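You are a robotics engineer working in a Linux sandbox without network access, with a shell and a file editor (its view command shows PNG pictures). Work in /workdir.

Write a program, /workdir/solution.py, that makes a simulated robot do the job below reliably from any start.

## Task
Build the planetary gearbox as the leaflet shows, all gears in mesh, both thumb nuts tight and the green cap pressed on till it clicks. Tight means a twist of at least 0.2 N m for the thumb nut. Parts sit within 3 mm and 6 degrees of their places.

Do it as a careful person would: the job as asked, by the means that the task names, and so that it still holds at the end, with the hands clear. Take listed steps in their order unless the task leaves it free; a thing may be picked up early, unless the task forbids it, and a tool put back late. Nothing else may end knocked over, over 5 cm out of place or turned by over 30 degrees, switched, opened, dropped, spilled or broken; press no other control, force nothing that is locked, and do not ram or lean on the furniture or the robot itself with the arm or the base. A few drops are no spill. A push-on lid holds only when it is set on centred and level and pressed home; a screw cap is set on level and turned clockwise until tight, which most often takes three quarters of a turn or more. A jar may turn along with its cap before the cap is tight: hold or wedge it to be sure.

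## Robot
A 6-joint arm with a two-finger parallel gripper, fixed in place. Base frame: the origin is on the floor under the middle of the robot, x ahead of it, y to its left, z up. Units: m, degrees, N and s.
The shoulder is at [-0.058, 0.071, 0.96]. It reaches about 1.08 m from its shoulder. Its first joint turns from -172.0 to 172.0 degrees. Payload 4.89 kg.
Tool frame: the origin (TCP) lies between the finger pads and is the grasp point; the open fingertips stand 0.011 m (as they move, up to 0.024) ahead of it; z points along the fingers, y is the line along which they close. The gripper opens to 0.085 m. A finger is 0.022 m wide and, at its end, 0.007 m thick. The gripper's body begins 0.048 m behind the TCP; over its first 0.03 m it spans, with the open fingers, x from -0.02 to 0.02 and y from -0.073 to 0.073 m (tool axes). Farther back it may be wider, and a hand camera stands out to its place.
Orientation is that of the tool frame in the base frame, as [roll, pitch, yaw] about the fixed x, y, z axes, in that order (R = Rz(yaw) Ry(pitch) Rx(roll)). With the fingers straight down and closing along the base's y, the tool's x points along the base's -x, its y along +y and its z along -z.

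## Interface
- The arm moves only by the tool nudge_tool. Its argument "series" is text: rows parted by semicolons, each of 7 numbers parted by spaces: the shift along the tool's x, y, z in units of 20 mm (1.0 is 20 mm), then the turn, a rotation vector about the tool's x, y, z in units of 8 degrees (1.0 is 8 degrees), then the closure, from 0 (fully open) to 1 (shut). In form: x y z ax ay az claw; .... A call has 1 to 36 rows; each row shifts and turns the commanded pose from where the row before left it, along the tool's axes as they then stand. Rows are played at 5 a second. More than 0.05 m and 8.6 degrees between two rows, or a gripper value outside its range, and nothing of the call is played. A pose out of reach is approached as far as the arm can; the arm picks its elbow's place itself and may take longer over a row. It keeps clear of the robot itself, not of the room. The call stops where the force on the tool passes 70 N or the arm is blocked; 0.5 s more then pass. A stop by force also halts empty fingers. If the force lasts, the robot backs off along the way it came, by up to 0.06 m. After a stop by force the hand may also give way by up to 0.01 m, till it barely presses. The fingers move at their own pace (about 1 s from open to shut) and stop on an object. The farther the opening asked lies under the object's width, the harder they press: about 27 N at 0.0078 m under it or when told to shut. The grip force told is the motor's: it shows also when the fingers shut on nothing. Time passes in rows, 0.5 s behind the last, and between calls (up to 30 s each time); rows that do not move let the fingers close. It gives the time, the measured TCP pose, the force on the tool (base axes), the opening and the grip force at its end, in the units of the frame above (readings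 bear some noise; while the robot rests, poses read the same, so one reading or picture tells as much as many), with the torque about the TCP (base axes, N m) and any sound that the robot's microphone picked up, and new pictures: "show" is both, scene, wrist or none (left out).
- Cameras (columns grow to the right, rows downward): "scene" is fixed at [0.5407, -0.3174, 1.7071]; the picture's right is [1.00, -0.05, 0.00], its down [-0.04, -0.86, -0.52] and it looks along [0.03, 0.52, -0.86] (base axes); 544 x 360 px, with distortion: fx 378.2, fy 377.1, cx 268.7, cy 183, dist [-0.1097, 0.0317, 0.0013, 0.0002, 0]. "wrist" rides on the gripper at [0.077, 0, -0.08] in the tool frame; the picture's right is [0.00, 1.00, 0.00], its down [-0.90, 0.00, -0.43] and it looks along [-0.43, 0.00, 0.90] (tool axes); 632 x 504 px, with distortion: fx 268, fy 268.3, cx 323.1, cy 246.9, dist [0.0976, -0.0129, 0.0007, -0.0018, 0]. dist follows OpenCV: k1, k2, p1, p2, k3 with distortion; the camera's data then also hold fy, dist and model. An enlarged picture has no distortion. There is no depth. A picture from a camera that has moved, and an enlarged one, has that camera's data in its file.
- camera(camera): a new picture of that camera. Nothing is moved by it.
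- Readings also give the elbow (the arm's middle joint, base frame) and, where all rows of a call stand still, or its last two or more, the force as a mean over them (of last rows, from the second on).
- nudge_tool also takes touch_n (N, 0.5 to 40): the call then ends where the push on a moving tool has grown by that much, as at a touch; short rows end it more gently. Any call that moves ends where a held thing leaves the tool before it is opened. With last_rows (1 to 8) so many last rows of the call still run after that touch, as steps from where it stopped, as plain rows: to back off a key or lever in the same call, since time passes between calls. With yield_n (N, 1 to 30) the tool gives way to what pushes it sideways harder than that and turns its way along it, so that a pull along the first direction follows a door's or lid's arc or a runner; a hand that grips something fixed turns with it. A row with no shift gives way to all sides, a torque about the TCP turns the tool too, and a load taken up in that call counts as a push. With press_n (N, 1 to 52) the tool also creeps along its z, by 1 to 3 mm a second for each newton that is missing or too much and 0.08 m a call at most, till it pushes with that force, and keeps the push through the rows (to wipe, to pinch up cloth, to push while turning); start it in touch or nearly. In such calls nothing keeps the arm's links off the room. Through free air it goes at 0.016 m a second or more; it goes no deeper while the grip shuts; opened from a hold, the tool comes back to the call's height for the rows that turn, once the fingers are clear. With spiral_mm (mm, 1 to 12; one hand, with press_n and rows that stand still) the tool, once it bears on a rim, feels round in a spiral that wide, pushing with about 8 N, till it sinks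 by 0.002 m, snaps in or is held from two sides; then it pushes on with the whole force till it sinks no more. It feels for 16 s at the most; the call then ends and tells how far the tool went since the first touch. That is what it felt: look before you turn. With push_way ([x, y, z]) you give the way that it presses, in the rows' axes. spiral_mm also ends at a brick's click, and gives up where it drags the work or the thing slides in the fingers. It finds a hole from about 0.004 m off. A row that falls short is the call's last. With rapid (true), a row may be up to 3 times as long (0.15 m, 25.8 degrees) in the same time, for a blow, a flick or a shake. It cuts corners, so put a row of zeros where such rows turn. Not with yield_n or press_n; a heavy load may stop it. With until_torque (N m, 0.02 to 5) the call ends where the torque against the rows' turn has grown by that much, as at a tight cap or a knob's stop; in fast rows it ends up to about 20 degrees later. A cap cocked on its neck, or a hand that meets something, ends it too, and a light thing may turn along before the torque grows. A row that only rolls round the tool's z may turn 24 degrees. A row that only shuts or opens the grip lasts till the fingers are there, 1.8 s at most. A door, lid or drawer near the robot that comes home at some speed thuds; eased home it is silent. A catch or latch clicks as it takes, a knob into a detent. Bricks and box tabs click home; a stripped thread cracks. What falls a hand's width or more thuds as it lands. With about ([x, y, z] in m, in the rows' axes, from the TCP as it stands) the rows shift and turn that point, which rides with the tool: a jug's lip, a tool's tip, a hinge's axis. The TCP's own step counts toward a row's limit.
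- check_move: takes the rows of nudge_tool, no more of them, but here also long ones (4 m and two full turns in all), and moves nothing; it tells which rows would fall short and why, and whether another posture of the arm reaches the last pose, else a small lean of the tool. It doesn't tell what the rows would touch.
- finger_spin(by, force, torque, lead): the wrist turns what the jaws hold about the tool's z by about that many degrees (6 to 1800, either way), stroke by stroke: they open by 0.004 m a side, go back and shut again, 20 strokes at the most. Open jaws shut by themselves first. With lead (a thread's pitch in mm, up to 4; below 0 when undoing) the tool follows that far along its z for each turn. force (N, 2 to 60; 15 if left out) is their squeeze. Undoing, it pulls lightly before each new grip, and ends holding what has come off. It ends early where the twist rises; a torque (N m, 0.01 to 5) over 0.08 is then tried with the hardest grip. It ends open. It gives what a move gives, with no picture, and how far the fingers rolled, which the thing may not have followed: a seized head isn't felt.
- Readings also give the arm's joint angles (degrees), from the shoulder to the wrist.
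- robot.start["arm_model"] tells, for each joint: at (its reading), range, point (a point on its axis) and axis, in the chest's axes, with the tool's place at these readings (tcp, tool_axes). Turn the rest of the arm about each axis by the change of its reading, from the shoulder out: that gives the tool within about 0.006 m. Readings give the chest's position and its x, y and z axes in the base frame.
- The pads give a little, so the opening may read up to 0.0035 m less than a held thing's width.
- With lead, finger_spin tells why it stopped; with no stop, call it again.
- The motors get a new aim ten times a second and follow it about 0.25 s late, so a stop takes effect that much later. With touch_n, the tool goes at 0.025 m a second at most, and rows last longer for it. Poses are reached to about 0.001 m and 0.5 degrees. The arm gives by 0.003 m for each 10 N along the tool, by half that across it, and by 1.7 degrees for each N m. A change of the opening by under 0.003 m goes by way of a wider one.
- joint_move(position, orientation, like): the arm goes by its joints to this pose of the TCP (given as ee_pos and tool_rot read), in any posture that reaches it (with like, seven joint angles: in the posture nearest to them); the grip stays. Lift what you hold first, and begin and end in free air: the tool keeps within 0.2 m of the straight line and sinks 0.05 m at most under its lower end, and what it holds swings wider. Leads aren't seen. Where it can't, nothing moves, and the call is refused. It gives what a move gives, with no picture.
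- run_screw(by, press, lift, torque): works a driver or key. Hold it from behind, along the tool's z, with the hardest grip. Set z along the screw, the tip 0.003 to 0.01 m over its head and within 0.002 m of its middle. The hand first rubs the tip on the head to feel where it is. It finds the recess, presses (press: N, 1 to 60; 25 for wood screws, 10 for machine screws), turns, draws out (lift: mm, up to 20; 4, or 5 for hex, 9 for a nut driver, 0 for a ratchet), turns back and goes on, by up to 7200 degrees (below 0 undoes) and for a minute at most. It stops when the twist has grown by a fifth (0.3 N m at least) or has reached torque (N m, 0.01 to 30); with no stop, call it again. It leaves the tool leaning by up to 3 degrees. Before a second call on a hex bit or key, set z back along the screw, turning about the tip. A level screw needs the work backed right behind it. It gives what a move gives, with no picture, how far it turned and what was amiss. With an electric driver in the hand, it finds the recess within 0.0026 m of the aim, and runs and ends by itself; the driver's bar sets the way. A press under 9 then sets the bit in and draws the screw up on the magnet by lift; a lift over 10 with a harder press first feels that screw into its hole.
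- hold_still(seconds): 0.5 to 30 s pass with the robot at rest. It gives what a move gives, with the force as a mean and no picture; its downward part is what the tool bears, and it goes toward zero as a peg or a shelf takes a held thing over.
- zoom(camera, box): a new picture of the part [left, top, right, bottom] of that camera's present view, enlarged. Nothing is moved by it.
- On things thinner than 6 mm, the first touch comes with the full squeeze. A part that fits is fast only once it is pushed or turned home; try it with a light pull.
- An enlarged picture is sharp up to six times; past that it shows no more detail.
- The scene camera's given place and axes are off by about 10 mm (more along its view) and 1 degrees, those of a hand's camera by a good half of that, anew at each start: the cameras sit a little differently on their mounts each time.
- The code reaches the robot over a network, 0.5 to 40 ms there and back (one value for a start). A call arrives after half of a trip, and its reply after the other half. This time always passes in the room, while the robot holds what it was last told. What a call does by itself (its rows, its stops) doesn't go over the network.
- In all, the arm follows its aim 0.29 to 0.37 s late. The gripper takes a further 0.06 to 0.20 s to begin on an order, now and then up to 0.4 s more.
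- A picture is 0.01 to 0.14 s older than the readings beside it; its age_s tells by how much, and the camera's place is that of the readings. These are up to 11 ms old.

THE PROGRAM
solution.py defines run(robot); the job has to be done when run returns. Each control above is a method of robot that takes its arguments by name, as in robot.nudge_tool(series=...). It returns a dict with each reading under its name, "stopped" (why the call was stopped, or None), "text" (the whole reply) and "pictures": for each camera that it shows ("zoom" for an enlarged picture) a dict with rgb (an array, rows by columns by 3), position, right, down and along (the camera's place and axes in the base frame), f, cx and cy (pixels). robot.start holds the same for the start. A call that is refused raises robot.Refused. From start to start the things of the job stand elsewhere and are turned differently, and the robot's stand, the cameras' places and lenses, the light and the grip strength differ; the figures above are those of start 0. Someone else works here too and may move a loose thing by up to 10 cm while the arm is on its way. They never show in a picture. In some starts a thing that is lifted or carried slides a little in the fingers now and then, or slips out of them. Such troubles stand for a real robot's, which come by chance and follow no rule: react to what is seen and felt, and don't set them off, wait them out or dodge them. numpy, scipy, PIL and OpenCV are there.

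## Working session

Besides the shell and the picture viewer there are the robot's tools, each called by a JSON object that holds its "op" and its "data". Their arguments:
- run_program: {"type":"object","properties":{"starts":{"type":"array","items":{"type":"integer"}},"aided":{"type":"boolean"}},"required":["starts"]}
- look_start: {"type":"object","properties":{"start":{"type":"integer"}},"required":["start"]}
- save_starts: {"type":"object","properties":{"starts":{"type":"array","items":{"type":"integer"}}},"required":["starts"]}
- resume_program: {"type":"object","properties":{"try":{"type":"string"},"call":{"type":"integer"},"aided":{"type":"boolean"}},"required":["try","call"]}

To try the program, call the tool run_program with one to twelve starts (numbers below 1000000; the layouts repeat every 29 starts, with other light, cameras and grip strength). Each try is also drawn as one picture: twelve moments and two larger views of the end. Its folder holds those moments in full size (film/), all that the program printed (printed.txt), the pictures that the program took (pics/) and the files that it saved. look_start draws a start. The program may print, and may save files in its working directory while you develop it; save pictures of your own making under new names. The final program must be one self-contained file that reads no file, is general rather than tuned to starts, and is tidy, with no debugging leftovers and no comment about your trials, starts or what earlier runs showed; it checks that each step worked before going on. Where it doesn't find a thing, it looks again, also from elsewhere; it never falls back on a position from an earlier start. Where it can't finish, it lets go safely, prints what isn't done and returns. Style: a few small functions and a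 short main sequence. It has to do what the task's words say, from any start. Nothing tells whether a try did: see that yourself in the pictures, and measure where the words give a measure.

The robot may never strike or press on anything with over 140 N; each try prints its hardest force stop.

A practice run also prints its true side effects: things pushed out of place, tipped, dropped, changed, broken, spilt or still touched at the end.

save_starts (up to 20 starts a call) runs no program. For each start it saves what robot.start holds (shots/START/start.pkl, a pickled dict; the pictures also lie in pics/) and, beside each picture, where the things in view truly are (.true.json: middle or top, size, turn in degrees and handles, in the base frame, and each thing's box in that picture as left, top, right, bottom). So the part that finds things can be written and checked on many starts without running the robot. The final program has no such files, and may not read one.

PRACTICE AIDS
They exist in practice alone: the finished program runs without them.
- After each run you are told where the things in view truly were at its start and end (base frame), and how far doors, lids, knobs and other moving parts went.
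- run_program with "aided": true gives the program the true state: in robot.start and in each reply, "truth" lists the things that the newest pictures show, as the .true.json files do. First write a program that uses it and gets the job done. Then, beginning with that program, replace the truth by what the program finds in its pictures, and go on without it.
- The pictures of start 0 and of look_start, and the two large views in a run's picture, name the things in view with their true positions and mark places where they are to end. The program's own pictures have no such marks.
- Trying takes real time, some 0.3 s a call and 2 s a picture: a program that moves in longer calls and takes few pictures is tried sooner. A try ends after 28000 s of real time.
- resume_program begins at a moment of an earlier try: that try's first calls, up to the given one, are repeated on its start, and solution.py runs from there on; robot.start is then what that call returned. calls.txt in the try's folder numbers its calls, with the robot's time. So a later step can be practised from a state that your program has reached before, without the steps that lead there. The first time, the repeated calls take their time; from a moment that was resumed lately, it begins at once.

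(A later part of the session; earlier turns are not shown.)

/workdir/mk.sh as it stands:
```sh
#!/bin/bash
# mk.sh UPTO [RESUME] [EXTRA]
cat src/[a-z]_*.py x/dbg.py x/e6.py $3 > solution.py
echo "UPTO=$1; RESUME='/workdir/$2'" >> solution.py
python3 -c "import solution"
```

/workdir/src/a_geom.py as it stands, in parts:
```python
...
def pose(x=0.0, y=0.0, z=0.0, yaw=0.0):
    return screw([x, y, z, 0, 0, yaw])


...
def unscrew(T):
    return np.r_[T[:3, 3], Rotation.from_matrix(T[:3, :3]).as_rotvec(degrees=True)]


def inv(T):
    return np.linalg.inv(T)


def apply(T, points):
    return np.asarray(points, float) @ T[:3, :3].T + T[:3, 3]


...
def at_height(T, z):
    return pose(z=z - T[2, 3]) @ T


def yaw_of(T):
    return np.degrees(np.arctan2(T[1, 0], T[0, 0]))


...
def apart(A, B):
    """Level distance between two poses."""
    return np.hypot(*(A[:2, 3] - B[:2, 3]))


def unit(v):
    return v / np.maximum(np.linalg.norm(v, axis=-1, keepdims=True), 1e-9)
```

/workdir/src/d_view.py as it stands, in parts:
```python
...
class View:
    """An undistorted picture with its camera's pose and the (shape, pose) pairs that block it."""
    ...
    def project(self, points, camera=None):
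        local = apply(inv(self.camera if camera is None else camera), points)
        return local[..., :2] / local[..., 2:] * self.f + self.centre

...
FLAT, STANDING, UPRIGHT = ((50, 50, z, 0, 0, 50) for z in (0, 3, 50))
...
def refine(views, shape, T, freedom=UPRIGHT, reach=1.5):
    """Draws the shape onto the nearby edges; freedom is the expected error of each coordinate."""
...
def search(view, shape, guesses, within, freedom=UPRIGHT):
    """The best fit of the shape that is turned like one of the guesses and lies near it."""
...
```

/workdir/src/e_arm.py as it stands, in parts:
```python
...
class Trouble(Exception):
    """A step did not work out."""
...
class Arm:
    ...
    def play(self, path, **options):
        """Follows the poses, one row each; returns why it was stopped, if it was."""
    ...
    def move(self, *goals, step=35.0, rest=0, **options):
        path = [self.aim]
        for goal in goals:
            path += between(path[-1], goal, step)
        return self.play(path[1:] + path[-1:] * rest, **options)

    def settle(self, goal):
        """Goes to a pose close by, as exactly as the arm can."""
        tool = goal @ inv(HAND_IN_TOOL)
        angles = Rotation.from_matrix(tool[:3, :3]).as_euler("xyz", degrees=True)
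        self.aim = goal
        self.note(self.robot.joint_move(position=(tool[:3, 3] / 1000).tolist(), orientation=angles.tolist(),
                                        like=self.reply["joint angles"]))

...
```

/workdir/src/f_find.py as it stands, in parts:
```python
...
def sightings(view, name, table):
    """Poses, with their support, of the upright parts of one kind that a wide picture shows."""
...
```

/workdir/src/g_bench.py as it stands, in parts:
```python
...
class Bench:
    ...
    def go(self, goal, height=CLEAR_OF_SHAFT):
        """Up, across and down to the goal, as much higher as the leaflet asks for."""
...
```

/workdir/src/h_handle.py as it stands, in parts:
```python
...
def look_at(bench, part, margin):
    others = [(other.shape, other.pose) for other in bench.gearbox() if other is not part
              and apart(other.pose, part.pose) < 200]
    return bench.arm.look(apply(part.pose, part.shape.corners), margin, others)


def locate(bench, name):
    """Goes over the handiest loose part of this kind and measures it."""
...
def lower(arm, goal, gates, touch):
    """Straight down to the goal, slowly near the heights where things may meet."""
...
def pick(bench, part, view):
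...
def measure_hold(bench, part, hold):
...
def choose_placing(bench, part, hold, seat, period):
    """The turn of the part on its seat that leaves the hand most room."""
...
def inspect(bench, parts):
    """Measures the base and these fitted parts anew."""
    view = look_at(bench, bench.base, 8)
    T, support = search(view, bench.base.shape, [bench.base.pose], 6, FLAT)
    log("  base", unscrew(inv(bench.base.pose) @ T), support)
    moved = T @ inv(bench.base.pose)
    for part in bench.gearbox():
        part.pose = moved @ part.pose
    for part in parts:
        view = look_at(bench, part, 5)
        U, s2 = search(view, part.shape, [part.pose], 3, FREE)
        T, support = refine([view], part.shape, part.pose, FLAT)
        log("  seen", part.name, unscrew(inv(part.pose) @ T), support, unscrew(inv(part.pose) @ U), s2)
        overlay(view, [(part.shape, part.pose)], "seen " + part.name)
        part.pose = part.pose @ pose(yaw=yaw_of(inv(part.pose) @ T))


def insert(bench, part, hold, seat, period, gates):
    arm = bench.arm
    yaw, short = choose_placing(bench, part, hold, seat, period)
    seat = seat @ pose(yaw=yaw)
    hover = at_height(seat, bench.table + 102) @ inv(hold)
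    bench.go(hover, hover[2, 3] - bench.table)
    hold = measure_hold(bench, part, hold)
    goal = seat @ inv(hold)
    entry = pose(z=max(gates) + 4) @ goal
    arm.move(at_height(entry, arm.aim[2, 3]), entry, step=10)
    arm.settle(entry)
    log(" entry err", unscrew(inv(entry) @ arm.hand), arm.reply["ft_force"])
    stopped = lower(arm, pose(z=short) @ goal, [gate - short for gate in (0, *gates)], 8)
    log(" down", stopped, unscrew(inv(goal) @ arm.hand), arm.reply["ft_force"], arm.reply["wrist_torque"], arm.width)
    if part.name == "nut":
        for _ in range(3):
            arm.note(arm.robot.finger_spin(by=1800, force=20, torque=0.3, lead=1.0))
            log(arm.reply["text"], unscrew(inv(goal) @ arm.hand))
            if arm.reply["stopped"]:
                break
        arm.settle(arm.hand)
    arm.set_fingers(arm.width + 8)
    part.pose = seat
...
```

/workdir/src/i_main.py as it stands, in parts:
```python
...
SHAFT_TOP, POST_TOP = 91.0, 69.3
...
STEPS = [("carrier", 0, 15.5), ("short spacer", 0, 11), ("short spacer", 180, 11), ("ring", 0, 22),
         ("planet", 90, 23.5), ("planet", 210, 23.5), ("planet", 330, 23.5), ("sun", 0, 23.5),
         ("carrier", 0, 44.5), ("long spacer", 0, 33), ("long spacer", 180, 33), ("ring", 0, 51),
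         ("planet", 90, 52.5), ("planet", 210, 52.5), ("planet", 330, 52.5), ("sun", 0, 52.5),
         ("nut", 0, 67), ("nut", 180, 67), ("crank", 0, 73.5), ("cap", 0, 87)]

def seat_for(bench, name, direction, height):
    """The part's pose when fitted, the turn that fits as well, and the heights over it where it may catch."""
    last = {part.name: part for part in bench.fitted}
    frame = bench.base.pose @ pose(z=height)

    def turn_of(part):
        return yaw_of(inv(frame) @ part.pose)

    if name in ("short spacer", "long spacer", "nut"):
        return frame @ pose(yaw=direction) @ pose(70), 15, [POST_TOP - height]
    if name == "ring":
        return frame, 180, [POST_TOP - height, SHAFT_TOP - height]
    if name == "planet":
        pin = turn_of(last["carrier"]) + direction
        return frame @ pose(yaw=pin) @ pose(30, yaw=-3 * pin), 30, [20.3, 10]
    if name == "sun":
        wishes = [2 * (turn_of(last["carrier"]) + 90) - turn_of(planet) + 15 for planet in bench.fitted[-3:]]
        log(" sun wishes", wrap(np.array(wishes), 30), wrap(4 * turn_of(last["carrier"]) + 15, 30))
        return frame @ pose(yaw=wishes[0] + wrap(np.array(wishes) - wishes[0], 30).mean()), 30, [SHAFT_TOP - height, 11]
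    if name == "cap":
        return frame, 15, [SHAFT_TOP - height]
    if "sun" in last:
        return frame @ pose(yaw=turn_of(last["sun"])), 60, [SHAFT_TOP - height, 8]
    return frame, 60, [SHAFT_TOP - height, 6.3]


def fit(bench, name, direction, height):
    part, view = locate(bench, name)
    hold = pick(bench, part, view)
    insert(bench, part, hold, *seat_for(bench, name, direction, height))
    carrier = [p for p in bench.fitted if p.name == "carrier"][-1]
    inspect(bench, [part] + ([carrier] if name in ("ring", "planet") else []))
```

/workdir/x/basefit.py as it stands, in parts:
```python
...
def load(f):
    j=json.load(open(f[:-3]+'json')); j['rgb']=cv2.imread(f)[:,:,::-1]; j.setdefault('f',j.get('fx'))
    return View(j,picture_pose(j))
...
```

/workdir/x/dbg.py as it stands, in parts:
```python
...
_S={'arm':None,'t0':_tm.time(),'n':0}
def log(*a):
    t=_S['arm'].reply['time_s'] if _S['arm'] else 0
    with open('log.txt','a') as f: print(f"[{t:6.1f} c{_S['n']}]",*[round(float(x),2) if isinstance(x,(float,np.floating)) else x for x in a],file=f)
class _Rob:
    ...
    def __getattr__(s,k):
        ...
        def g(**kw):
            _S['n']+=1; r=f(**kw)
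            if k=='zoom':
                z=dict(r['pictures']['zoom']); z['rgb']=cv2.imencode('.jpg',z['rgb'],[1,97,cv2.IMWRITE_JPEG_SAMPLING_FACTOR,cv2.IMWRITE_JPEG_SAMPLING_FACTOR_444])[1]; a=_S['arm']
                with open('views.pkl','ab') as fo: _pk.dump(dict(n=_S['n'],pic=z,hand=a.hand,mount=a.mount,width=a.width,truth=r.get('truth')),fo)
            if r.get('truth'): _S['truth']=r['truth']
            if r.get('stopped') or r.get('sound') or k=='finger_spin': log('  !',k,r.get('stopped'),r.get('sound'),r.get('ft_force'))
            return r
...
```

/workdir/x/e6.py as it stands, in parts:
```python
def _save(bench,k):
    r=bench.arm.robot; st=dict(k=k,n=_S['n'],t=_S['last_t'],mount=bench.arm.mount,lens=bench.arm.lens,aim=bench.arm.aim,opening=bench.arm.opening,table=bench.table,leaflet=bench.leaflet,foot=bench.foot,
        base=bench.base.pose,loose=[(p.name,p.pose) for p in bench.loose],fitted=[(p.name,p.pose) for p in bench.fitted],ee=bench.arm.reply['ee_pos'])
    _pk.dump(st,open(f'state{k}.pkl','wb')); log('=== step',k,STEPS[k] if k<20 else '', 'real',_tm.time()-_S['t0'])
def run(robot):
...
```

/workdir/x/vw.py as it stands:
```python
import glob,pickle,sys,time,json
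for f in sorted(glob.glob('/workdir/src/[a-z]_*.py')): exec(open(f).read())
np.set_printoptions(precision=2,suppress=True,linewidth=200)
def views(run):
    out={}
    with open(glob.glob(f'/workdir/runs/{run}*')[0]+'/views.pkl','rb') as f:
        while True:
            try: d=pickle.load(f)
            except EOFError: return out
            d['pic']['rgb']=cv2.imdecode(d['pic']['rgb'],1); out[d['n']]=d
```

```bash
cd /workdir && python3 - <<'EOF'
p='src/i_main.py'; s=open(p).read()
old=s[s.index("STEPS = "):s.index("def seat_for")]
s=s.replace(old,'''STEPS = [("carrier", 0, 16), ("short spacer", 0, 12), ("short spacer", 180, 12), ("ring", 0, 23),
         ("planet", 90, 24), ("planet", 210, 24), ("planet", 330, 24), ("sun", 0, 24),
         ("carrier", 0, 45), ("long spacer", 0, 34), ("long spacer", 180, 34), ("ring", 0, 52),
         ("planet", 90, 53), ("planet", 210, 53), ("planet", 330, 53), ("sun", 0, 53),
         ("nut", 0, 63), ("nut", 180, 63), ("crank", 0, 74), ("cap", 0, 83)]


''')
s=s.replace("15, [POST_TOP - height]","15, POST_TOP - height").replace("[POST_TOP - height, SHAFT_TOP - height]","POST_TOP - height").replace("[20.3, 10]","20.3")
s=s.replace("[SHAFT_TOP - height, 11]","SHAFT_TOP - height").replace("[SHAFT_TOP - height]","SHAFT_TOP - height").replace("[SHAFT_TOP - height, 8]","8").replace("[SHAFT_TOP - height, 6.3]","7")
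open(p,'w').write(s)
p='src/h_handle.py'; s=open(p).read()
old=s[s.index("    entry = pose(z=max(gates)"):s.index('    if part.name == "nut":')]
s=s.replace(old,'''    entry = pose(z=gates + 2.5) @ goal
    arm.move(at_height(entry, arm.aim[2, 3]), entry, step=5, touch_n=4)
    arm.settle(entry)
    log(" entry err", unscrew(inv(entry) @ arm.hand), arm.reply["ft_force"])
    for _ in range(1 if part.name in ("nut", "cap") else 3):
        stopped = arm.play([arm.aim] * 3, press_n=5, spiral_mm=3)
        arm.aim = arm.hand
        log(" down", unscrew(inv(goal) @ arm.hand), arm.reply["ft_force"], arm.reply["wrist_torque"], arm.width)
        if arm.hand[2, 3] < goal[2, 3] + 1.5:
            break
    else:
        if part.name not in ("nut", "cap"):
            measure_hold(bench, part, hold)
            raise Trouble("not seated")
''')
open(p,'w').write(s)
EOF
./mk.sh 20 runs/010_start5/state1.pkl
```

```text
(no output)
```

{"op": "resume_program", "data": {"try": "010_start5", "call": 65, "aided": true}}

```text
start 5: the program crashed; ended at 347 s after 91 calls; force stops 0; side effects: gb planet10 is still touched; picture: runs/013_start5/film.png
truly, at the start (base frame, m): gearbox base middle [0.625, 0.362, 0.785], turned -45.0 degrees; planet carrier middle [0.342, 0.607, 0.758], turned 137.0 degrees; short spacer middle [0.418, 0.294, 0.745], turned 73.0 degrees; short spacer middle [0.533, 0.253, 0.745], turned 125.0 degrees; ring gear middle [0.493, 0.571, 0.749], turned -43.0 degrees; planet gear middle [0.41, 0.521, 0.754], turned -136.0 degrees; planet gear middle [0.384, 0.368, 0.754], turned 49.0 degrees; planet gear middle [0.65, 0.504, 0.75], turned -45.0 degrees; sun gear middle [0.212, 0.431, 0.754], turned 170.0 degrees; planet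 carrier middle [0.809, 0.056, 0.758], turned 110.0 degrees; long spacer middle [0.601, 0.247, 0.749], turned 98.0 degrees; long spacer middle [0.882, -0.056, 0.749], turned -92.0 degrees; ring gear middle [0.8, 0.219, 0.749], turned -41.0 degrees; planet gear middle [0.757, 0.371, 0.75], turned 42.0 degrees; planet gear middle [0.705, 0.452, 0.75], turned 152.0 degrees; planet gear middle [0.763, -0.038, 0.754], turned -81.0 degrees
truly, at the end (base frame, m): gearbox base middle [0.625, 0.362, 0.785], turned -45.0 degrees; planet carrier middle [0.342, 0.607, 0.758], turned 137.0 degrees; short spacer middle [0.675, 0.313, 0.757], turned -1.0 degrees; short spacer middle [0.575, 0.411, 0.757], turned -114.0 degrees; ring gear middle [0.493, 0.571, 0.749], turned -43.0 degrees; planet gear middle [0.41, 0.521, 0.754], turned -136.0 degrees; planet gear middle [0.384, 0.368, 0.754], turned 49.0 degrees; planet gear middle [0.65, 0.504, 0.75], turned -45.0 degrees; sun gear middle [0.212, 0.431, 0.754], turned 170.0 degrees; planet carrier middle [0.63, 0.355, 0.77], turned -160.0 degrees; long spacer middle [0.601, 0.247, 0.749], turned 98.0 degrees; ring gear middle [0.625, 0.361, 0.768], turned -45.0 degrees; planet gear middle [0.647, 0.38, 0.791], turned 72.0 degrees; planet gear middle [0.638, 0.335, 0.774], turned 160.0 degrees; hand crank middle [0.257, 0.537, 0.759], turned 167.0 degrees; axle cap middle [0.462, 0.335, 0.747], turned 172.0 degrees
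Traceback (most recent call last):
  File "solution.py", line 985, in run
    if k<UPTO: fit(bench,*STEPS[k])
               ~~~^^^^^^^^^^^^^^^^^
  File "solution.py", line 937, in fit
    insert(bench, part, hold, *seat_for(bench, name, direction, height))
    ~~~~~~^^^^^^^^^^^^^^^^^^^^^^^^^^^^^^^^^^^^^^^^^^^^^^^^^^^^^^^^^^^^^^
  File "solution.py", line 870, in insert
    raise Trouble("not seated")
<run_path>.Trouble: not seated
```

```bash
cd /workdir && grep -v 'second look\|locate\|entry err' $(ls -d runs/* | tail -1)/log.txt | sed 's/; the commanded pose.*one//; s/np.float64//;s/np.int64//' | cut -c1-200
```

```text
[ 142.8 c66] === step 1 ('short spacer', 0, 12) real 1.59
[ 152.1 c73]  gripped 16.7 33.5 [-0.2, 0.8, 0.1] err [-0.8   0.34  0.19  0.2  -0.2   0.1 ]
[ 152.1 c73]  placing ((-3.825420936369172), (345), 0)
[ 157.8 c75]   hold [-0.06 -0.07 -0.21  0.05  0.15  0.  ] 0.94
[ 160.8 c78]   ! nudge_tool stopped in row 3: it sank and bears again, or is held from two sides [-1.1, -0.2, 2.6]
[ 171.2 c78]  down [ 0.35 -0.77  0.09  0.55  0.15 -0.01] [-1.1, -0.2, 2.6] [-0.06, 0.0, -0.02] 16.7
[ 175.5 c82]   base [-0.4  -0.24  0.    0.    0.    0.33] 0.8
[ 175.5 c83]   seen short spacer [-0.02  0.54  0.    0.    0.    0.  ] 0.86 [ 0.14  0.58 -0.1   0.21 -0.66  0.  ] 0.88
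[ 176.5 c84] === step 2 ('short spacer', 180, 12) real 90.73
[ 187.6 c91]  gripped 18.0 34.1 [0.1, -0.6, 0.1] err [-0.28  0.1  -0.95  0.1   0.   -0.2 ]
[ 187.6 c91]  placing ((-4.895678094898646), (330), 0)
[ 192.2 c93]   hold [-0.07 -0.1  -0.28 -0.01  0.03  0.  ] 0.89
[ 195.1 c96]   ! nudge_tool stopped in row 3: it sank and bears again, or is held from two sides [0.4, -1.3, 0.1]
[ 198.2 c96]  down [ 0.23  0.28 50.58  0.39 -0.07  0.06] [0.4, -1.3, 0.1] [-0.01, -0.02, 0.0] 18.0
[ 198.2 c97]   ! nudge_tool stopped in row 3: it sank and bears again, or is held from two sides [-0.4, 0.3, 0.6]
[ 206.2 c97]  down [0.35 1.15 0.28 0.09 0.13 0.06] [-0.4, 0.3, 0.6] [0.03, 0.05, 0.0] 18.0
[ 210.7 c101]   base [ 0.53  0.61  0.    0.    0.   -0.27] 0.8
[ 210.7 c102]   seen short spacer [ 0.27 -0.15  0.    0.    0.   -0.  ] 0.9 [ 0.43 -0.08 -0.25  0.11 -0.52 -0.  ] 0.92
[ 211.8 c103] === step 3 ('ring', 0, 23) real 192.97
[ 222.9 c110]  gripped 20.3 33.8 [0.3, 0.5, 0.0] err [ 0.43 -0.87 -0.8   0.    0.   -0.11]
[ 222.9 c110]  placing ((-3.2276176226897957), (0), 0)
[ 226.1 c112]   hold [-0.02 -0.84  0.18  0.13 -0.09 -0.61] 0.88
[ 229.3 c115]   ! nudge_tool stopped in row 3: it sank and bears again, or is held from two sides [-0.1, -1.0, 0.9]
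[ 237.1 c115]  down [-0.22 -0.21  0.07  0.13  0.21  0.01] [-0.1, -1.0, 0.9] [-0.02, 0.02, -0.01] 20.3
[ 241.3 c119]   base [-0.22 -0.01  0.    0.    0.    0.02] 0.76
[ 241.3 c120]   seen ring [-0.29  0.17  0.    0.    0.    0.02] 0.88 [-0.35  0.16  0.03  0.18 -0.49 -0.02] 0.87
[ 241.3 c121]   seen carrier [-0.41  0.06  0.    0.    0.    0.05] 0.73 [-0.4   0.09 -0.23  0.17 -0.03  0.05] 0.73
[ 242.7 c122] === step 4 ('planet', 90, 24) real 286.87
[ 253.2 c129]  gripped 16.1 34.1 [0.1, 0.6, 0.5] err [ 0.94 -0.28  0.07 -0.    0.   -0.  ]
[ 253.2 c129]  placing ((-0.5121953829419299), (120), 0)
[ 257.6 c131]   hold [ 0.01 -0.07  0.14  0.09  0.04 -0.29] 0.9
[ 261.8 c134]   ! nudge_tool stopped in row 3: it sank and bears again, or is held from two sides [1.4, -1.1, 0.9]
[ 271.0 c134]  down [-0.32 -3.73 -0.38 -0.71  0.03  1.09] [1.4, -1.1, 0.9] [-0.02, 0.0, 0.01] 16.0
[ 275.1 c138]   base [-0.09 -0.07  0.    0.    0.    0.09] 0.71
[ 275.1 c139]   seen planet [ 0.15  0.    0.    0.    0.   -1.67] 0.14 [ 0.82  3.56 -0.72 -0.13 -0.04 -2.92] 0.84
[ 275.1 c140]   seen carrier [ 0.02 -0.34  0.    0.    0.    0.9 ] 0.3 [ 1.3  -0.51  2.39  0.54 -1.39  1.75] 0.26
[ 276.8 c141] === step 5 ('planet', 210, 24) real 407.49
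[ 287.6 c148]  gripped 16.3 34.2 [-0.1, 0.1, 0.6] err [ 0.2   0.18 -0.24 -0.1  -0.2  -0.05]
[ 287.6 c148]  placing ((-2.2180025149367157), (90), 0)
[ 291.1 c150]   hold [-0.21 -0.13  0.37 -0.03 -0.02 -0.11] 0.87
[ 313.2 c153]  down [ 1.33  0.65 17.15  0.06  0.18  1.22] [2.3, 1.7, 3.1] [0.08, 0.02, 0.01] 16.3
[ 330.1 c154]  down [ 1.03  2.28 17.14 -0.24  0.28  1.52] [0.7, 1.7, 4.2] [0.08, 0.01, 0.0] 16.3
[ 346.9 c155]  down [ 1.37  4.04 16.94 -0.14  0.38  0.62] [-0.4, 1.1, 4.2] [0.11, -0.01, 0.03] 16.3
[ 346.9 c156]   hold [-0.21  0.02 -0.01  0.01  0.57 -1.38] 0.59
```

```bash
cd /workdir && sed -n '1,2p;56,58p;121,123p' runs/013_start5/calls.txt; python3 - <<'EOF'
p='x/dbg.py'; s=open(p).read()
s=s.replace("_S['n']+=1; r=f(**kw)\n","""_S['n']+=1; t0=_tm.time(); r=f(**kw)
            key=k+''.join('+'+o for o in kw if o in('touch_n','press_n','spiral_mm')); e=_S.setdefault('T',{}).setdefault(key,[0,0,0]); e[0]+=1; e[1]+=_tm.time()-t0
            if 'time_s' in r: e[2]+=r['time_s']-_S.get('ts',s.start['time_s']); _S['ts']=r['time_s']
""")
s=s.replace("if r.get('stopped') or r.get('sound') or k=='finger_spin': log('  !',k,r.get('stopped'),","if r.get('stopped') or r.get('sound') or k=='finger_spin': log('  !',k,(r.get('stopped') or '').split('; the comm')[0],")
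s+='''
def times(): log('times',{k:[round(x) for x in v] for k,v in _S.pop('T',{}).items()},'cpu',_tm.process_time())
'''
open(p,'w').write(s)
p='x/e6.py'; s=open(p).read()
s=s.replace("'real',_tm.time()-_S['t0'])","'real',_tm.time()-_S['t0']); times()")
open(p,'w').write(s)
EOF
cat > x/x4.py <<'EOF'
def experiment(bench):
    arm=bench.arm
    part, view = locate(bench, 'planet')
    hold = pick(bench, part, view)
    seat,period,gates=seat_for(bench,*STEPS[4])
    yaw, short = choose_placing(bench, part, hold, seat, period)
    hover = at_height(seat@pose(yaw=yaw), bench.table + 102) @ inv(hold)
    bench.go(hover, hover[2, 3] - bench.table)
    hold = measure_hold(bench, part, hold); times()
    car=bench.fitted[0]
    for off in (0,0,1.2,1.2,1.2,-1.2,-1.2,-1.2):
        part.pose=arm.hand@hold
        v=look_at(bench,car,5); v.blockers.append((part.shape,part.pose))
        T,s=search(v,car.shape,[car.pose@pose(yaw=a) for a in range(-9,10,3)],2,FLAT); log('carrier',unscrew(inv(car.pose)@T),s); car.pose=car.pose@pose(yaw=yaw_of(inv(car.pose)@T))
        seat,period,gates=seat_for(bench,*STEPS[4]); goal=seat@pose(yaw=yaw)@inv(hold)
        out=unit((seat-bench.base.pose)[:2,3]); F=pose(*goal[:3,3],np.degrees(np.arctan2(out[1],out[0])))
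        def rep(t): log('  ',t,(inv(F)@arm.hand)[:3,3],np.array(arm.reply['ft_force'])@F[:3,:3])
        e=pose(*off*out,22.5)@goal
        arm.move(e,step=10); arm.settle(e); rep(f'entry {off}')
        arm.play([pose(z=-z)@e for z in (1.5,3,4.5,5.5,6)]); rep('landed')
        a=pose(*-off*out)@arm.aim
        for k in range(4):
            o=(off or 1.2)*1.25
            arm.play([pose(*u*o*out)@a for u in (0,-.6,-1,0,.6,1,0)],press_n=3); a=arm.aim=at_height(arm.aim,arm.hand[2,3]); rep('swept')
            if arm.hand[2,3]<goal[2,3]+15: break
        if arm.hand[2,3]<goal[2,3]+15:
            arm.play([arm.aim]*6,press_n=5); rep('down')
        arm.aim=arm.hand
        arm.move(at_height(arm.aim,goal[2,3]+45),step=6); arm.settle(pose(z=50)@goal)
    times()
EOF
./mk.sh 4 runs/013_start5/state4.pkl x/x4.py
```

```text
1 4.4 s nudge_tool
2 4.5 s zoom
56 127.4 s zoom
57 128.7 s nudge_tool
58 129.5 s joint_move
121 241.7 s zoom
122 242.7 s nudge_tool
123 245.9 s nudge_tool
```

{"op": "resume_program", "data": {"try": "013_start5", "call": 122, "aided": true}}

```text
start 5: the program ran to its end; ended at 347 s after 74 calls; force stops 0; side effects: gb planet11 is still touched; picture: runs/014_start5/film.png
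truly, at the start (base frame, m): gearbox base middle [0.625, 0.362, 0.785], turned -45.0 degrees; planet carrier middle [0.342, 0.607, 0.758], turned 137.0 degrees; short spacer middle [0.418, 0.294, 0.745], turned 73.0 degrees; short spacer middle [0.533, 0.253, 0.745], turned 125.0 degrees; ring gear middle [0.493, 0.571, 0.749], turned -43.0 degrees; planet gear middle [0.41, 0.521, 0.754], turned -136.0 degrees; planet gear middle [0.384, 0.368, 0.754], turned 49.0 degrees; planet gear middle [0.65, 0.504, 0.75], turned -45.0 degrees; sun gear middle [0.212, 0.431, 0.754], turned 170.0 degrees; planet carrier middle [0.809, 0.056, 0.758], turned 110.0 degrees; long spacer middle [0.601, 0.247, 0.749], turned 98.0 degrees; long spacer middle [0.882, -0.056, 0.749], turned -92.0 degrees; ring gear middle [0.8, 0.219, 0.749], turned -41.0 degrees; planet gear middle [0.757, 0.371, 0.75], turned 42.0 degrees; planet gear middle [0.705, 0.452, 0.75], turned 152.0 degrees; planet gear middle [0.763, -0.038, 0.754], turned -81.0 degrees
truly, at the end (base frame, m): gearbox base middle [0.625, 0.362, 0.785], turned -45.0 degrees; planet carrier middle [0.342, 0.607, 0.758], turned 137.0 degrees; short spacer middle [0.575, 0.411, 0.757], turned -114.0 degrees; ring gear middle [0.493, 0.571, 0.749], turned -43.0 degrees; planet gear middle [0.41, 0.521, 0.754], turned -136.0 degrees; planet gear middle [0.384, 0.368, 0.754], turned 49.0 degrees; planet gear middle [0.65, 0.504, 0.75], turned -45.0 degrees; sun gear middle [0.212, 0.431, 0.754], turned 170.0 degrees; planet carrier middle [0.627, 0.354, 0.769], turned -165.0 degrees; long spacer middle [0.601, 0.247, 0.749], turned 98.0 degrees; ring gear middle [0.625, 0.362, 0.768], turned -45.0 degrees; planet gear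 middle [0.757, 0.371, 0.75], turned 42.0 degrees; planet gear middle [0.63, 0.332, 0.824], turned 79.0 degrees; hand crank middle [0.257, 0.537, 0.759], turned 167.0 degrees; thumb nut middle [0.534, 0.152, 0.747], turned 140.0 degrees; axle cap middle [0.462, 0.335, 0.747], turned 172.0 degrees
```

```bash
cd /workdir && grep -v 'second look\|locate\|entry err' $(ls -d runs/* | tail -1)/log.txt | sed 's/np.float64//;s/np.int64//' | cut -c1-220
```

```text
[ 243.5 c123] === step 4 ('planet', 90, 24) real 248.0
[ 243.5 c123] times {'nudge_tool': [1, 1, 1]} cpu 0.8
[ 254.4 c130]  gripped 16.4 33.3 [0.2, 0.8, 0.0] err [0.53 0.51 0.3  0.2  0.2  0.06]
[ 254.4 c130]  placing ((-0.21651607913715898), (120), 0)
[ 259.0 c132]   hold [-0.08 -0.06 -0.48 -0.05  0.03 -0.22] 0.87
[ 259.0 c132] times {'nudge_tool': [4, 14, 12], 'zoom': [3, 4, 0], 'joint_move': [1, 1, 1], 'nudge_tool+touch_n': [1, 3, 2]} cpu 2.36
[ 259.0 c133] carrier [-0.37 -0.13  0.    0.    0.   -0.1 ] 0.74
[ 262.2 c135]    entry 0 [ 0.31  0.22 22.24] [ 0.47 -1.27 -0.4 ]
[ 263.8 c136]    landed [-0.12 -0.31 15.64] [ 1.39  0.13 -0.4 ]
[ 265.9 c137]    swept [-0.11 -0.39  8.84] [ 0.19 -0.05  3.4 ]
[ 267.7 c138]    down [-0.69 -0.3   7.84] [-1.28  0.25  4.3 ]
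[ 270.6 c141] carrier [-0.23  0.3   0.    0.    0.   -1.36] 0.72
[ 273.1 c143]    entry 0 [-0.3   0.   22.14] [-0.75  0.71  0.5 ]
[ 274.7 c144]    landed [-0.12  0.03 15.74] [-0.27  0.17 -0.4 ]
[ 276.8 c145]    swept [0.47 0.22 9.04] [ 2.18 -0.76  3.8 ]
[ 278.6 c146]    down [0.21 0.39 8.54] [ 1.74 -1.68  5.1 ]
[ 281.5 c149] carrier [ 0.21  0.54  0.    0.    0.   -0.36] 0.74
[ 283.9 c151]    entry 1.2 [ 1.17  0.28 23.04] [ 0.39 -0.1  -0.4 ]
[ 285.6 c152]    landed [ 0.59 -0.82 16.84] [0.32 0.02 0.5 ]
[ 287.6 c153]    swept [-0.51 -0.65  8.34] [-0.82 -0.    1.  ]
[ 289.4 c154]    down [-0.38 -1.12  7.14] [-0.99 -2.74  6.1 ]
[ 292.3 c157] carrier [ 0.08  0.42  0.    0.    0.   -0.07] 0.75
[ 294.9 c159]    entry 1.2 [ 1.62  0.41 22.44] [-0.48 -0.29  0.5 ]
[ 296.5 c160]    landed [ 1.33 -0.75 16.44] [-0.39 -0.32  0.5 ]
[ 298.5 c161]    swept [-0.    0.09  9.34] [ 1.94 -0.48  2.8 ]
[ 300.4 c162]    down [0.25 0.58 8.74] [ 2.79 -0.38  6.1 ]
[ 303.2 c165] carrier [ 0.13  0.4   0.    0.    0.   -0.16] 0.74
[ 305.8 c167]    entry 1.2 [ 0.43 -0.14 22.54] [ 0.37 -0.6  -0.5 ]
[ 307.5 c168]    landed [ 1.6  -0.42 17.24] [ 0.05  0.19 -0.8 ]
[ 309.5 c169]    swept [ 0.96 -0.64  9.84] [1.74 0.4  4.1 ]
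[ 311.3 c170]    down [ 0.78 -0.7   9.34] [0.02 0.51 3.4 ]
[ 314.0 c173] carrier [ 0.04  0.6   0.    0.    0.   -1.57] 0.75
[ 316.5 c175]    entry -1.2 [-0.98 -0.21 22.34] [0.7  0.87 0.2 ]
[ 318.1 c176]    landed [-1.43 -0.42 17.14] [-0.29  0.06 -0.5 ]
[ 320.1 c177]    swept [-0.07 -0.3   8.44] [-0.14 -0.17  0.3 ]
[ 321.9 c178]    down [-0.34 -0.21  7.74] [ 0.04 -1.24  5.1 ]
[ 324.8 c181] carrier [0.37 0.63 0.   0.   0.   0.5 ] 0.73
[ 327.4 c183]    entry -1.2 [-1.71 -0.5  22.94] [-0.68 -0.77 -0.2 ]
[ 329.0 c184]    landed [-1.95 -0.65 16.54] [-0.21  0.46  0.5 ]
[ 331.0 c185]    swept [-0.18 -0.87  8.24] [0.07 0.29 0.9 ]
[ 332.9 c186]    down [ 0.07 -1.13  7.34] [-0.04 -0.2   4.5 ]
[ 335.7 c189] carrier [ 0.09  0.24  0.    0.    0.   -1.12] 0.73
[ 338.3 c191]    entry -1.2 [-1.58  0.11 22.64] [-0.26 -1.78 -0.2 ]
[ 339.9 c192]    landed [-0.56  0.62 16.34] [ 0.16  0.27 -0.4 ]
[ 341.9 c193]    swept [0.25 0.35 8.04] [-2.61 -0.8   1.6 ]
[ 343.8 c194]    down [0.28 0.37 7.94] [-0.83 -1.06  4.9 ]
[ 346.6 c196] times {'zoom': [8, 11, 0], 'nudge_tool': [24, 96, 44], 'joint_move': [16, 24, 13], 'nudge_tool+press_n': [16, 95, 31]} cpu 6.22
```

```bash
cd /workdir && cat > x/t3.py <<'EOF'
exec(open('x/vw.py').read())
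ims=[]
def unroll(v,T):
    a,r=np.meshgrid(np.radians(np.arange(-25,115,0.12)),np.arange(60,38,-0.15))
    px=v.project(apply(T,np.dstack([r*np.cos(a),r*np.sin(a),0*r+11]))).astype('f4')
    im=cv2.remap(v.rgb,px,None,cv2.INTER_CUBIC)[:,:,::-1].copy()
    for d in (0,90): cv2.line(im,(int((d+25)/.12),0),(int((d+25)/.12),80),(0,0,255))
    ims.append(im)
d=views('012')[68]; unroll(View(d['pic'],d['hand']@d['mount']),pose(800.17,218.36,744.16,138.61))
for s in (0,4,8):
    L=pickle.load(open(f'runs/006_start{s}/log.pkl','rb')); got=[]
    for t in L:
        v=View(t['pic'],t['camera'])
        for T,sup in sightings(v,'ring',744):
            if sup>0.6 and all(apart(T,g)>30 for g in got): got.append(T); unroll(v,T)
cv2.imwrite('v/a.png',np.vstack(ims))
EOF
python3 x/t3.py
```

```text
(no output)
```

View /workdir/v/a.png

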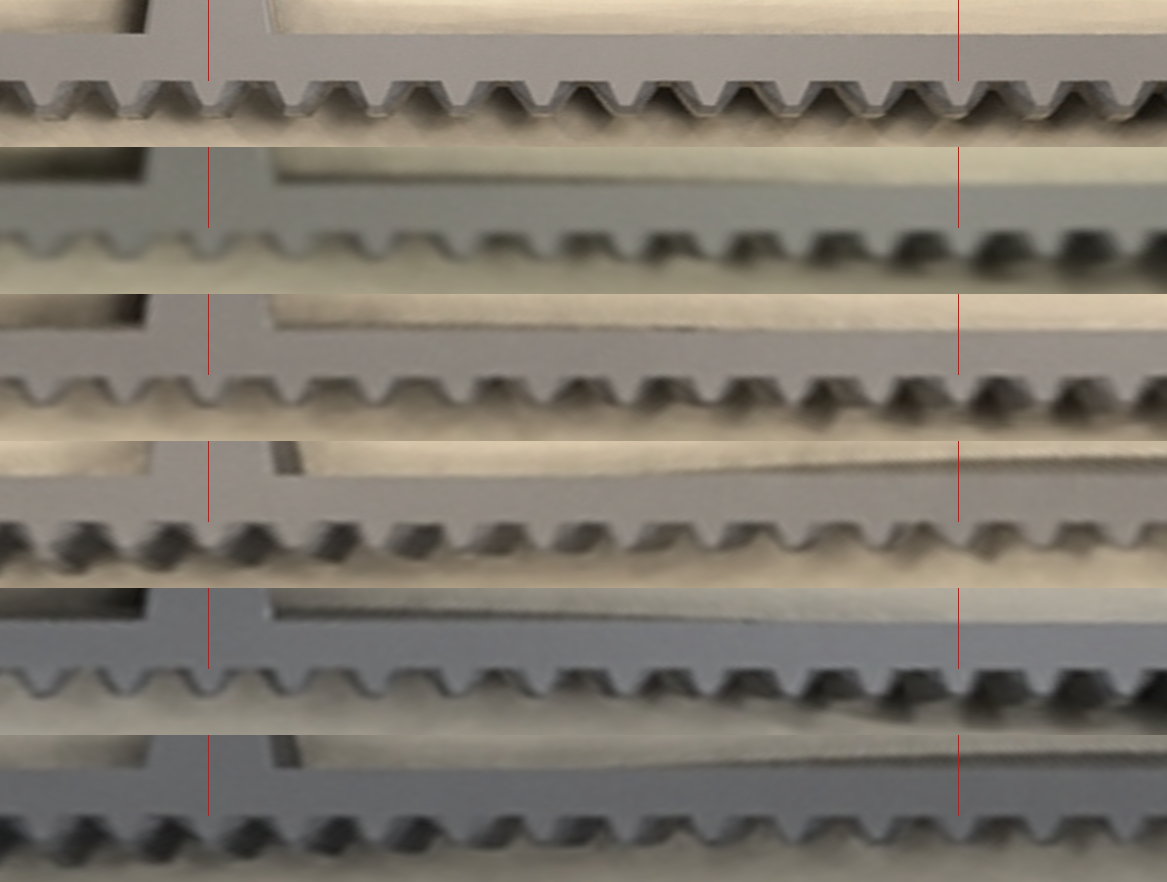

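```bash
cd /workdir && python3 - <<'EOF'
p='src/i_main.py'; s=open(p).read()
s=s.replace("pose(30, yaw=-3 * pin)","pose(30, yaw=15 - 3 * pin)")
s=s.replace('''    inspect(bench, [part] + ([carrier] if name in ("ring", "planet") else []))''','''    inspect(bench, [part] + ([carrier] if name in ("ring", "planet") else []) + (bench.fitted[-3:-1] if direction == 330 else []))''')
open(p,'w').write(s)
p='src/h_handle.py'; s=open(p).read()
old=s[s.index("    for _ in range(1 if part.name"):s.index('    if part.name == "nut":')]
s=s.replace(old,'''    if "spacer" not in part.name and part.name != "ring":
        lower(arm, goal, [gates, 10, 3], 6)
        log(" lowered", unscrew(inv(goal) @ arm.hand), arm.reply["ft_force"], arm.reply["wrist_torque"], arm.width)
    for _ in range(4):
        if arm.hand[2, 3] < goal[2, 3] + 1.5 or part.name in ("nut", "cap"):
            break
        stopped = arm.play([arm.aim] * 3, press_n=7, spiral_mm=2)
        arm.aim = arm.hand
        log(" down", unscrew(inv(goal) @ arm.hand), arm.reply["ft_force"], arm.reply["wrist_torque"], arm.width)
    else:
        measure_hold(bench, part, hold)
        raise Trouble("not seated")
''')
s=s.replace("T, support = refine([view], part.shape, part.pose, FLAT)","T, support = U, s2").replace("unscrew(inv(part.pose) @ T), support, unscrew(inv(part.pose) @ U), s2)","unscrew(inv(part.pose) @ U), s2)")
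open(p,'w').write(s)
EOF
./mk.sh 20 runs/013_start5/state4.pkl
cat > lg.sh <<'EOF'
#!/bin/bash
d=${1:+$(ls -d runs/$1* | tail -1)}; d=${d:-$(ls -d runs/* | tail -1)}
sed 's/np.float64//g;s/np.int64//g;s/  */ /g;s/\[ /[/g;s/ \]/]/g;s/nudge_tool/nt/g;s/stopped in row/row/;s/the force on the tool changed by as much as was asked/touch/;s/it sank and bears again, or is held from two sides/sank/' $d/log.txt
EOF
chmod +x lg.sh
```

```text
(no output)
```

{"op": "resume_program", "data": {"try": "013_start5", "call": 122, "aided": true}}

```text
start 5: the program ran to its end; ended at 1010 s after 316 calls; force stops 0; side effects: none; picture: runs/015_start5/film.png
truly, at the start (base frame, m): gearbox base middle [0.625, 0.362, 0.785], turned -45.0 degrees; planet carrier middle [0.342, 0.607, 0.758], turned 137.0 degrees; short spacer middle [0.418, 0.294, 0.745], turned 73.0 degrees; short spacer middle [0.533, 0.253, 0.745], turned 125.0 degrees; ring gear middle [0.493, 0.571, 0.749], turned -43.0 degrees; planet gear middle [0.41, 0.521, 0.754], turned -136.0 degrees; planet gear middle [0.384, 0.368, 0.754], turned 49.0 degrees; planet gear middle [0.65, 0.504, 0.75], turned -45.0 degrees; sun gear middle [0.212, 0.431, 0.754], turned 170.0 degrees; planet carrier middle [0.809, 0.056, 0.758], turned 110.0 degrees; long spacer middle [0.601, 0.247, 0.749], turned 98.0 degrees; long spacer middle [0.882, -0.056, 0.749], turned -92.0 degrees; ring gear middle [0.8, 0.219, 0.749], turned -41.0 degrees; planet gear middle [0.757, 0.371, 0.75], turned 42.0 degrees; planet gear middle [0.705, 0.452, 0.75], turned 152.0 degrees; planet gear middle [0.763, -0.038, 0.754], turned -81.0 degrees
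truly, at the end (base frame, m): gearbox base middle [0.625, 0.362, 0.785], turned -44.0 degrees; planet carrier middle [0.62, 0.368, 0.798], turned 42.0 degrees; short spacer middle [0.574, 0.41, 0.757], turned -113.0 degrees; ring gear middle [0.625, 0.362, 0.797], turned -44.0 degrees; planet gear middle [0.605, 0.384, 0.802], turned -170.0 degrees; planet gear middle [0.654, 0.368, 0.802], turned 38.0 degrees; planet gear middle [0.596, 0.369, 0.773], turned -57.0 degrees; sun gear middle [0.625, 0.362, 0.777], turned 102.0 degrees; planet carrier middle [0.627, 0.354, 0.769], turned -165.0 degrees; long spacer middle [0.575, 0.41, 0.783], turned 114.0 degrees; long spacer middle [0.674, 0.313, 0.783], turned -60.0 degrees; ring gear middle [0.625, 0.362, 0.768], turned -44.0 degrees; planet gear middle [0.646, 0.383, 0.773], turned 64.0 degrees; planet gear middle [0.632, 0.333, 0.773], turned -147.0 degrees; planet gear middle [0.616, 0.334, 0.802], turned -22.0 degrees; sun gear middle [0.625, 0.362, 0.806], turned -89.0 degrees
```

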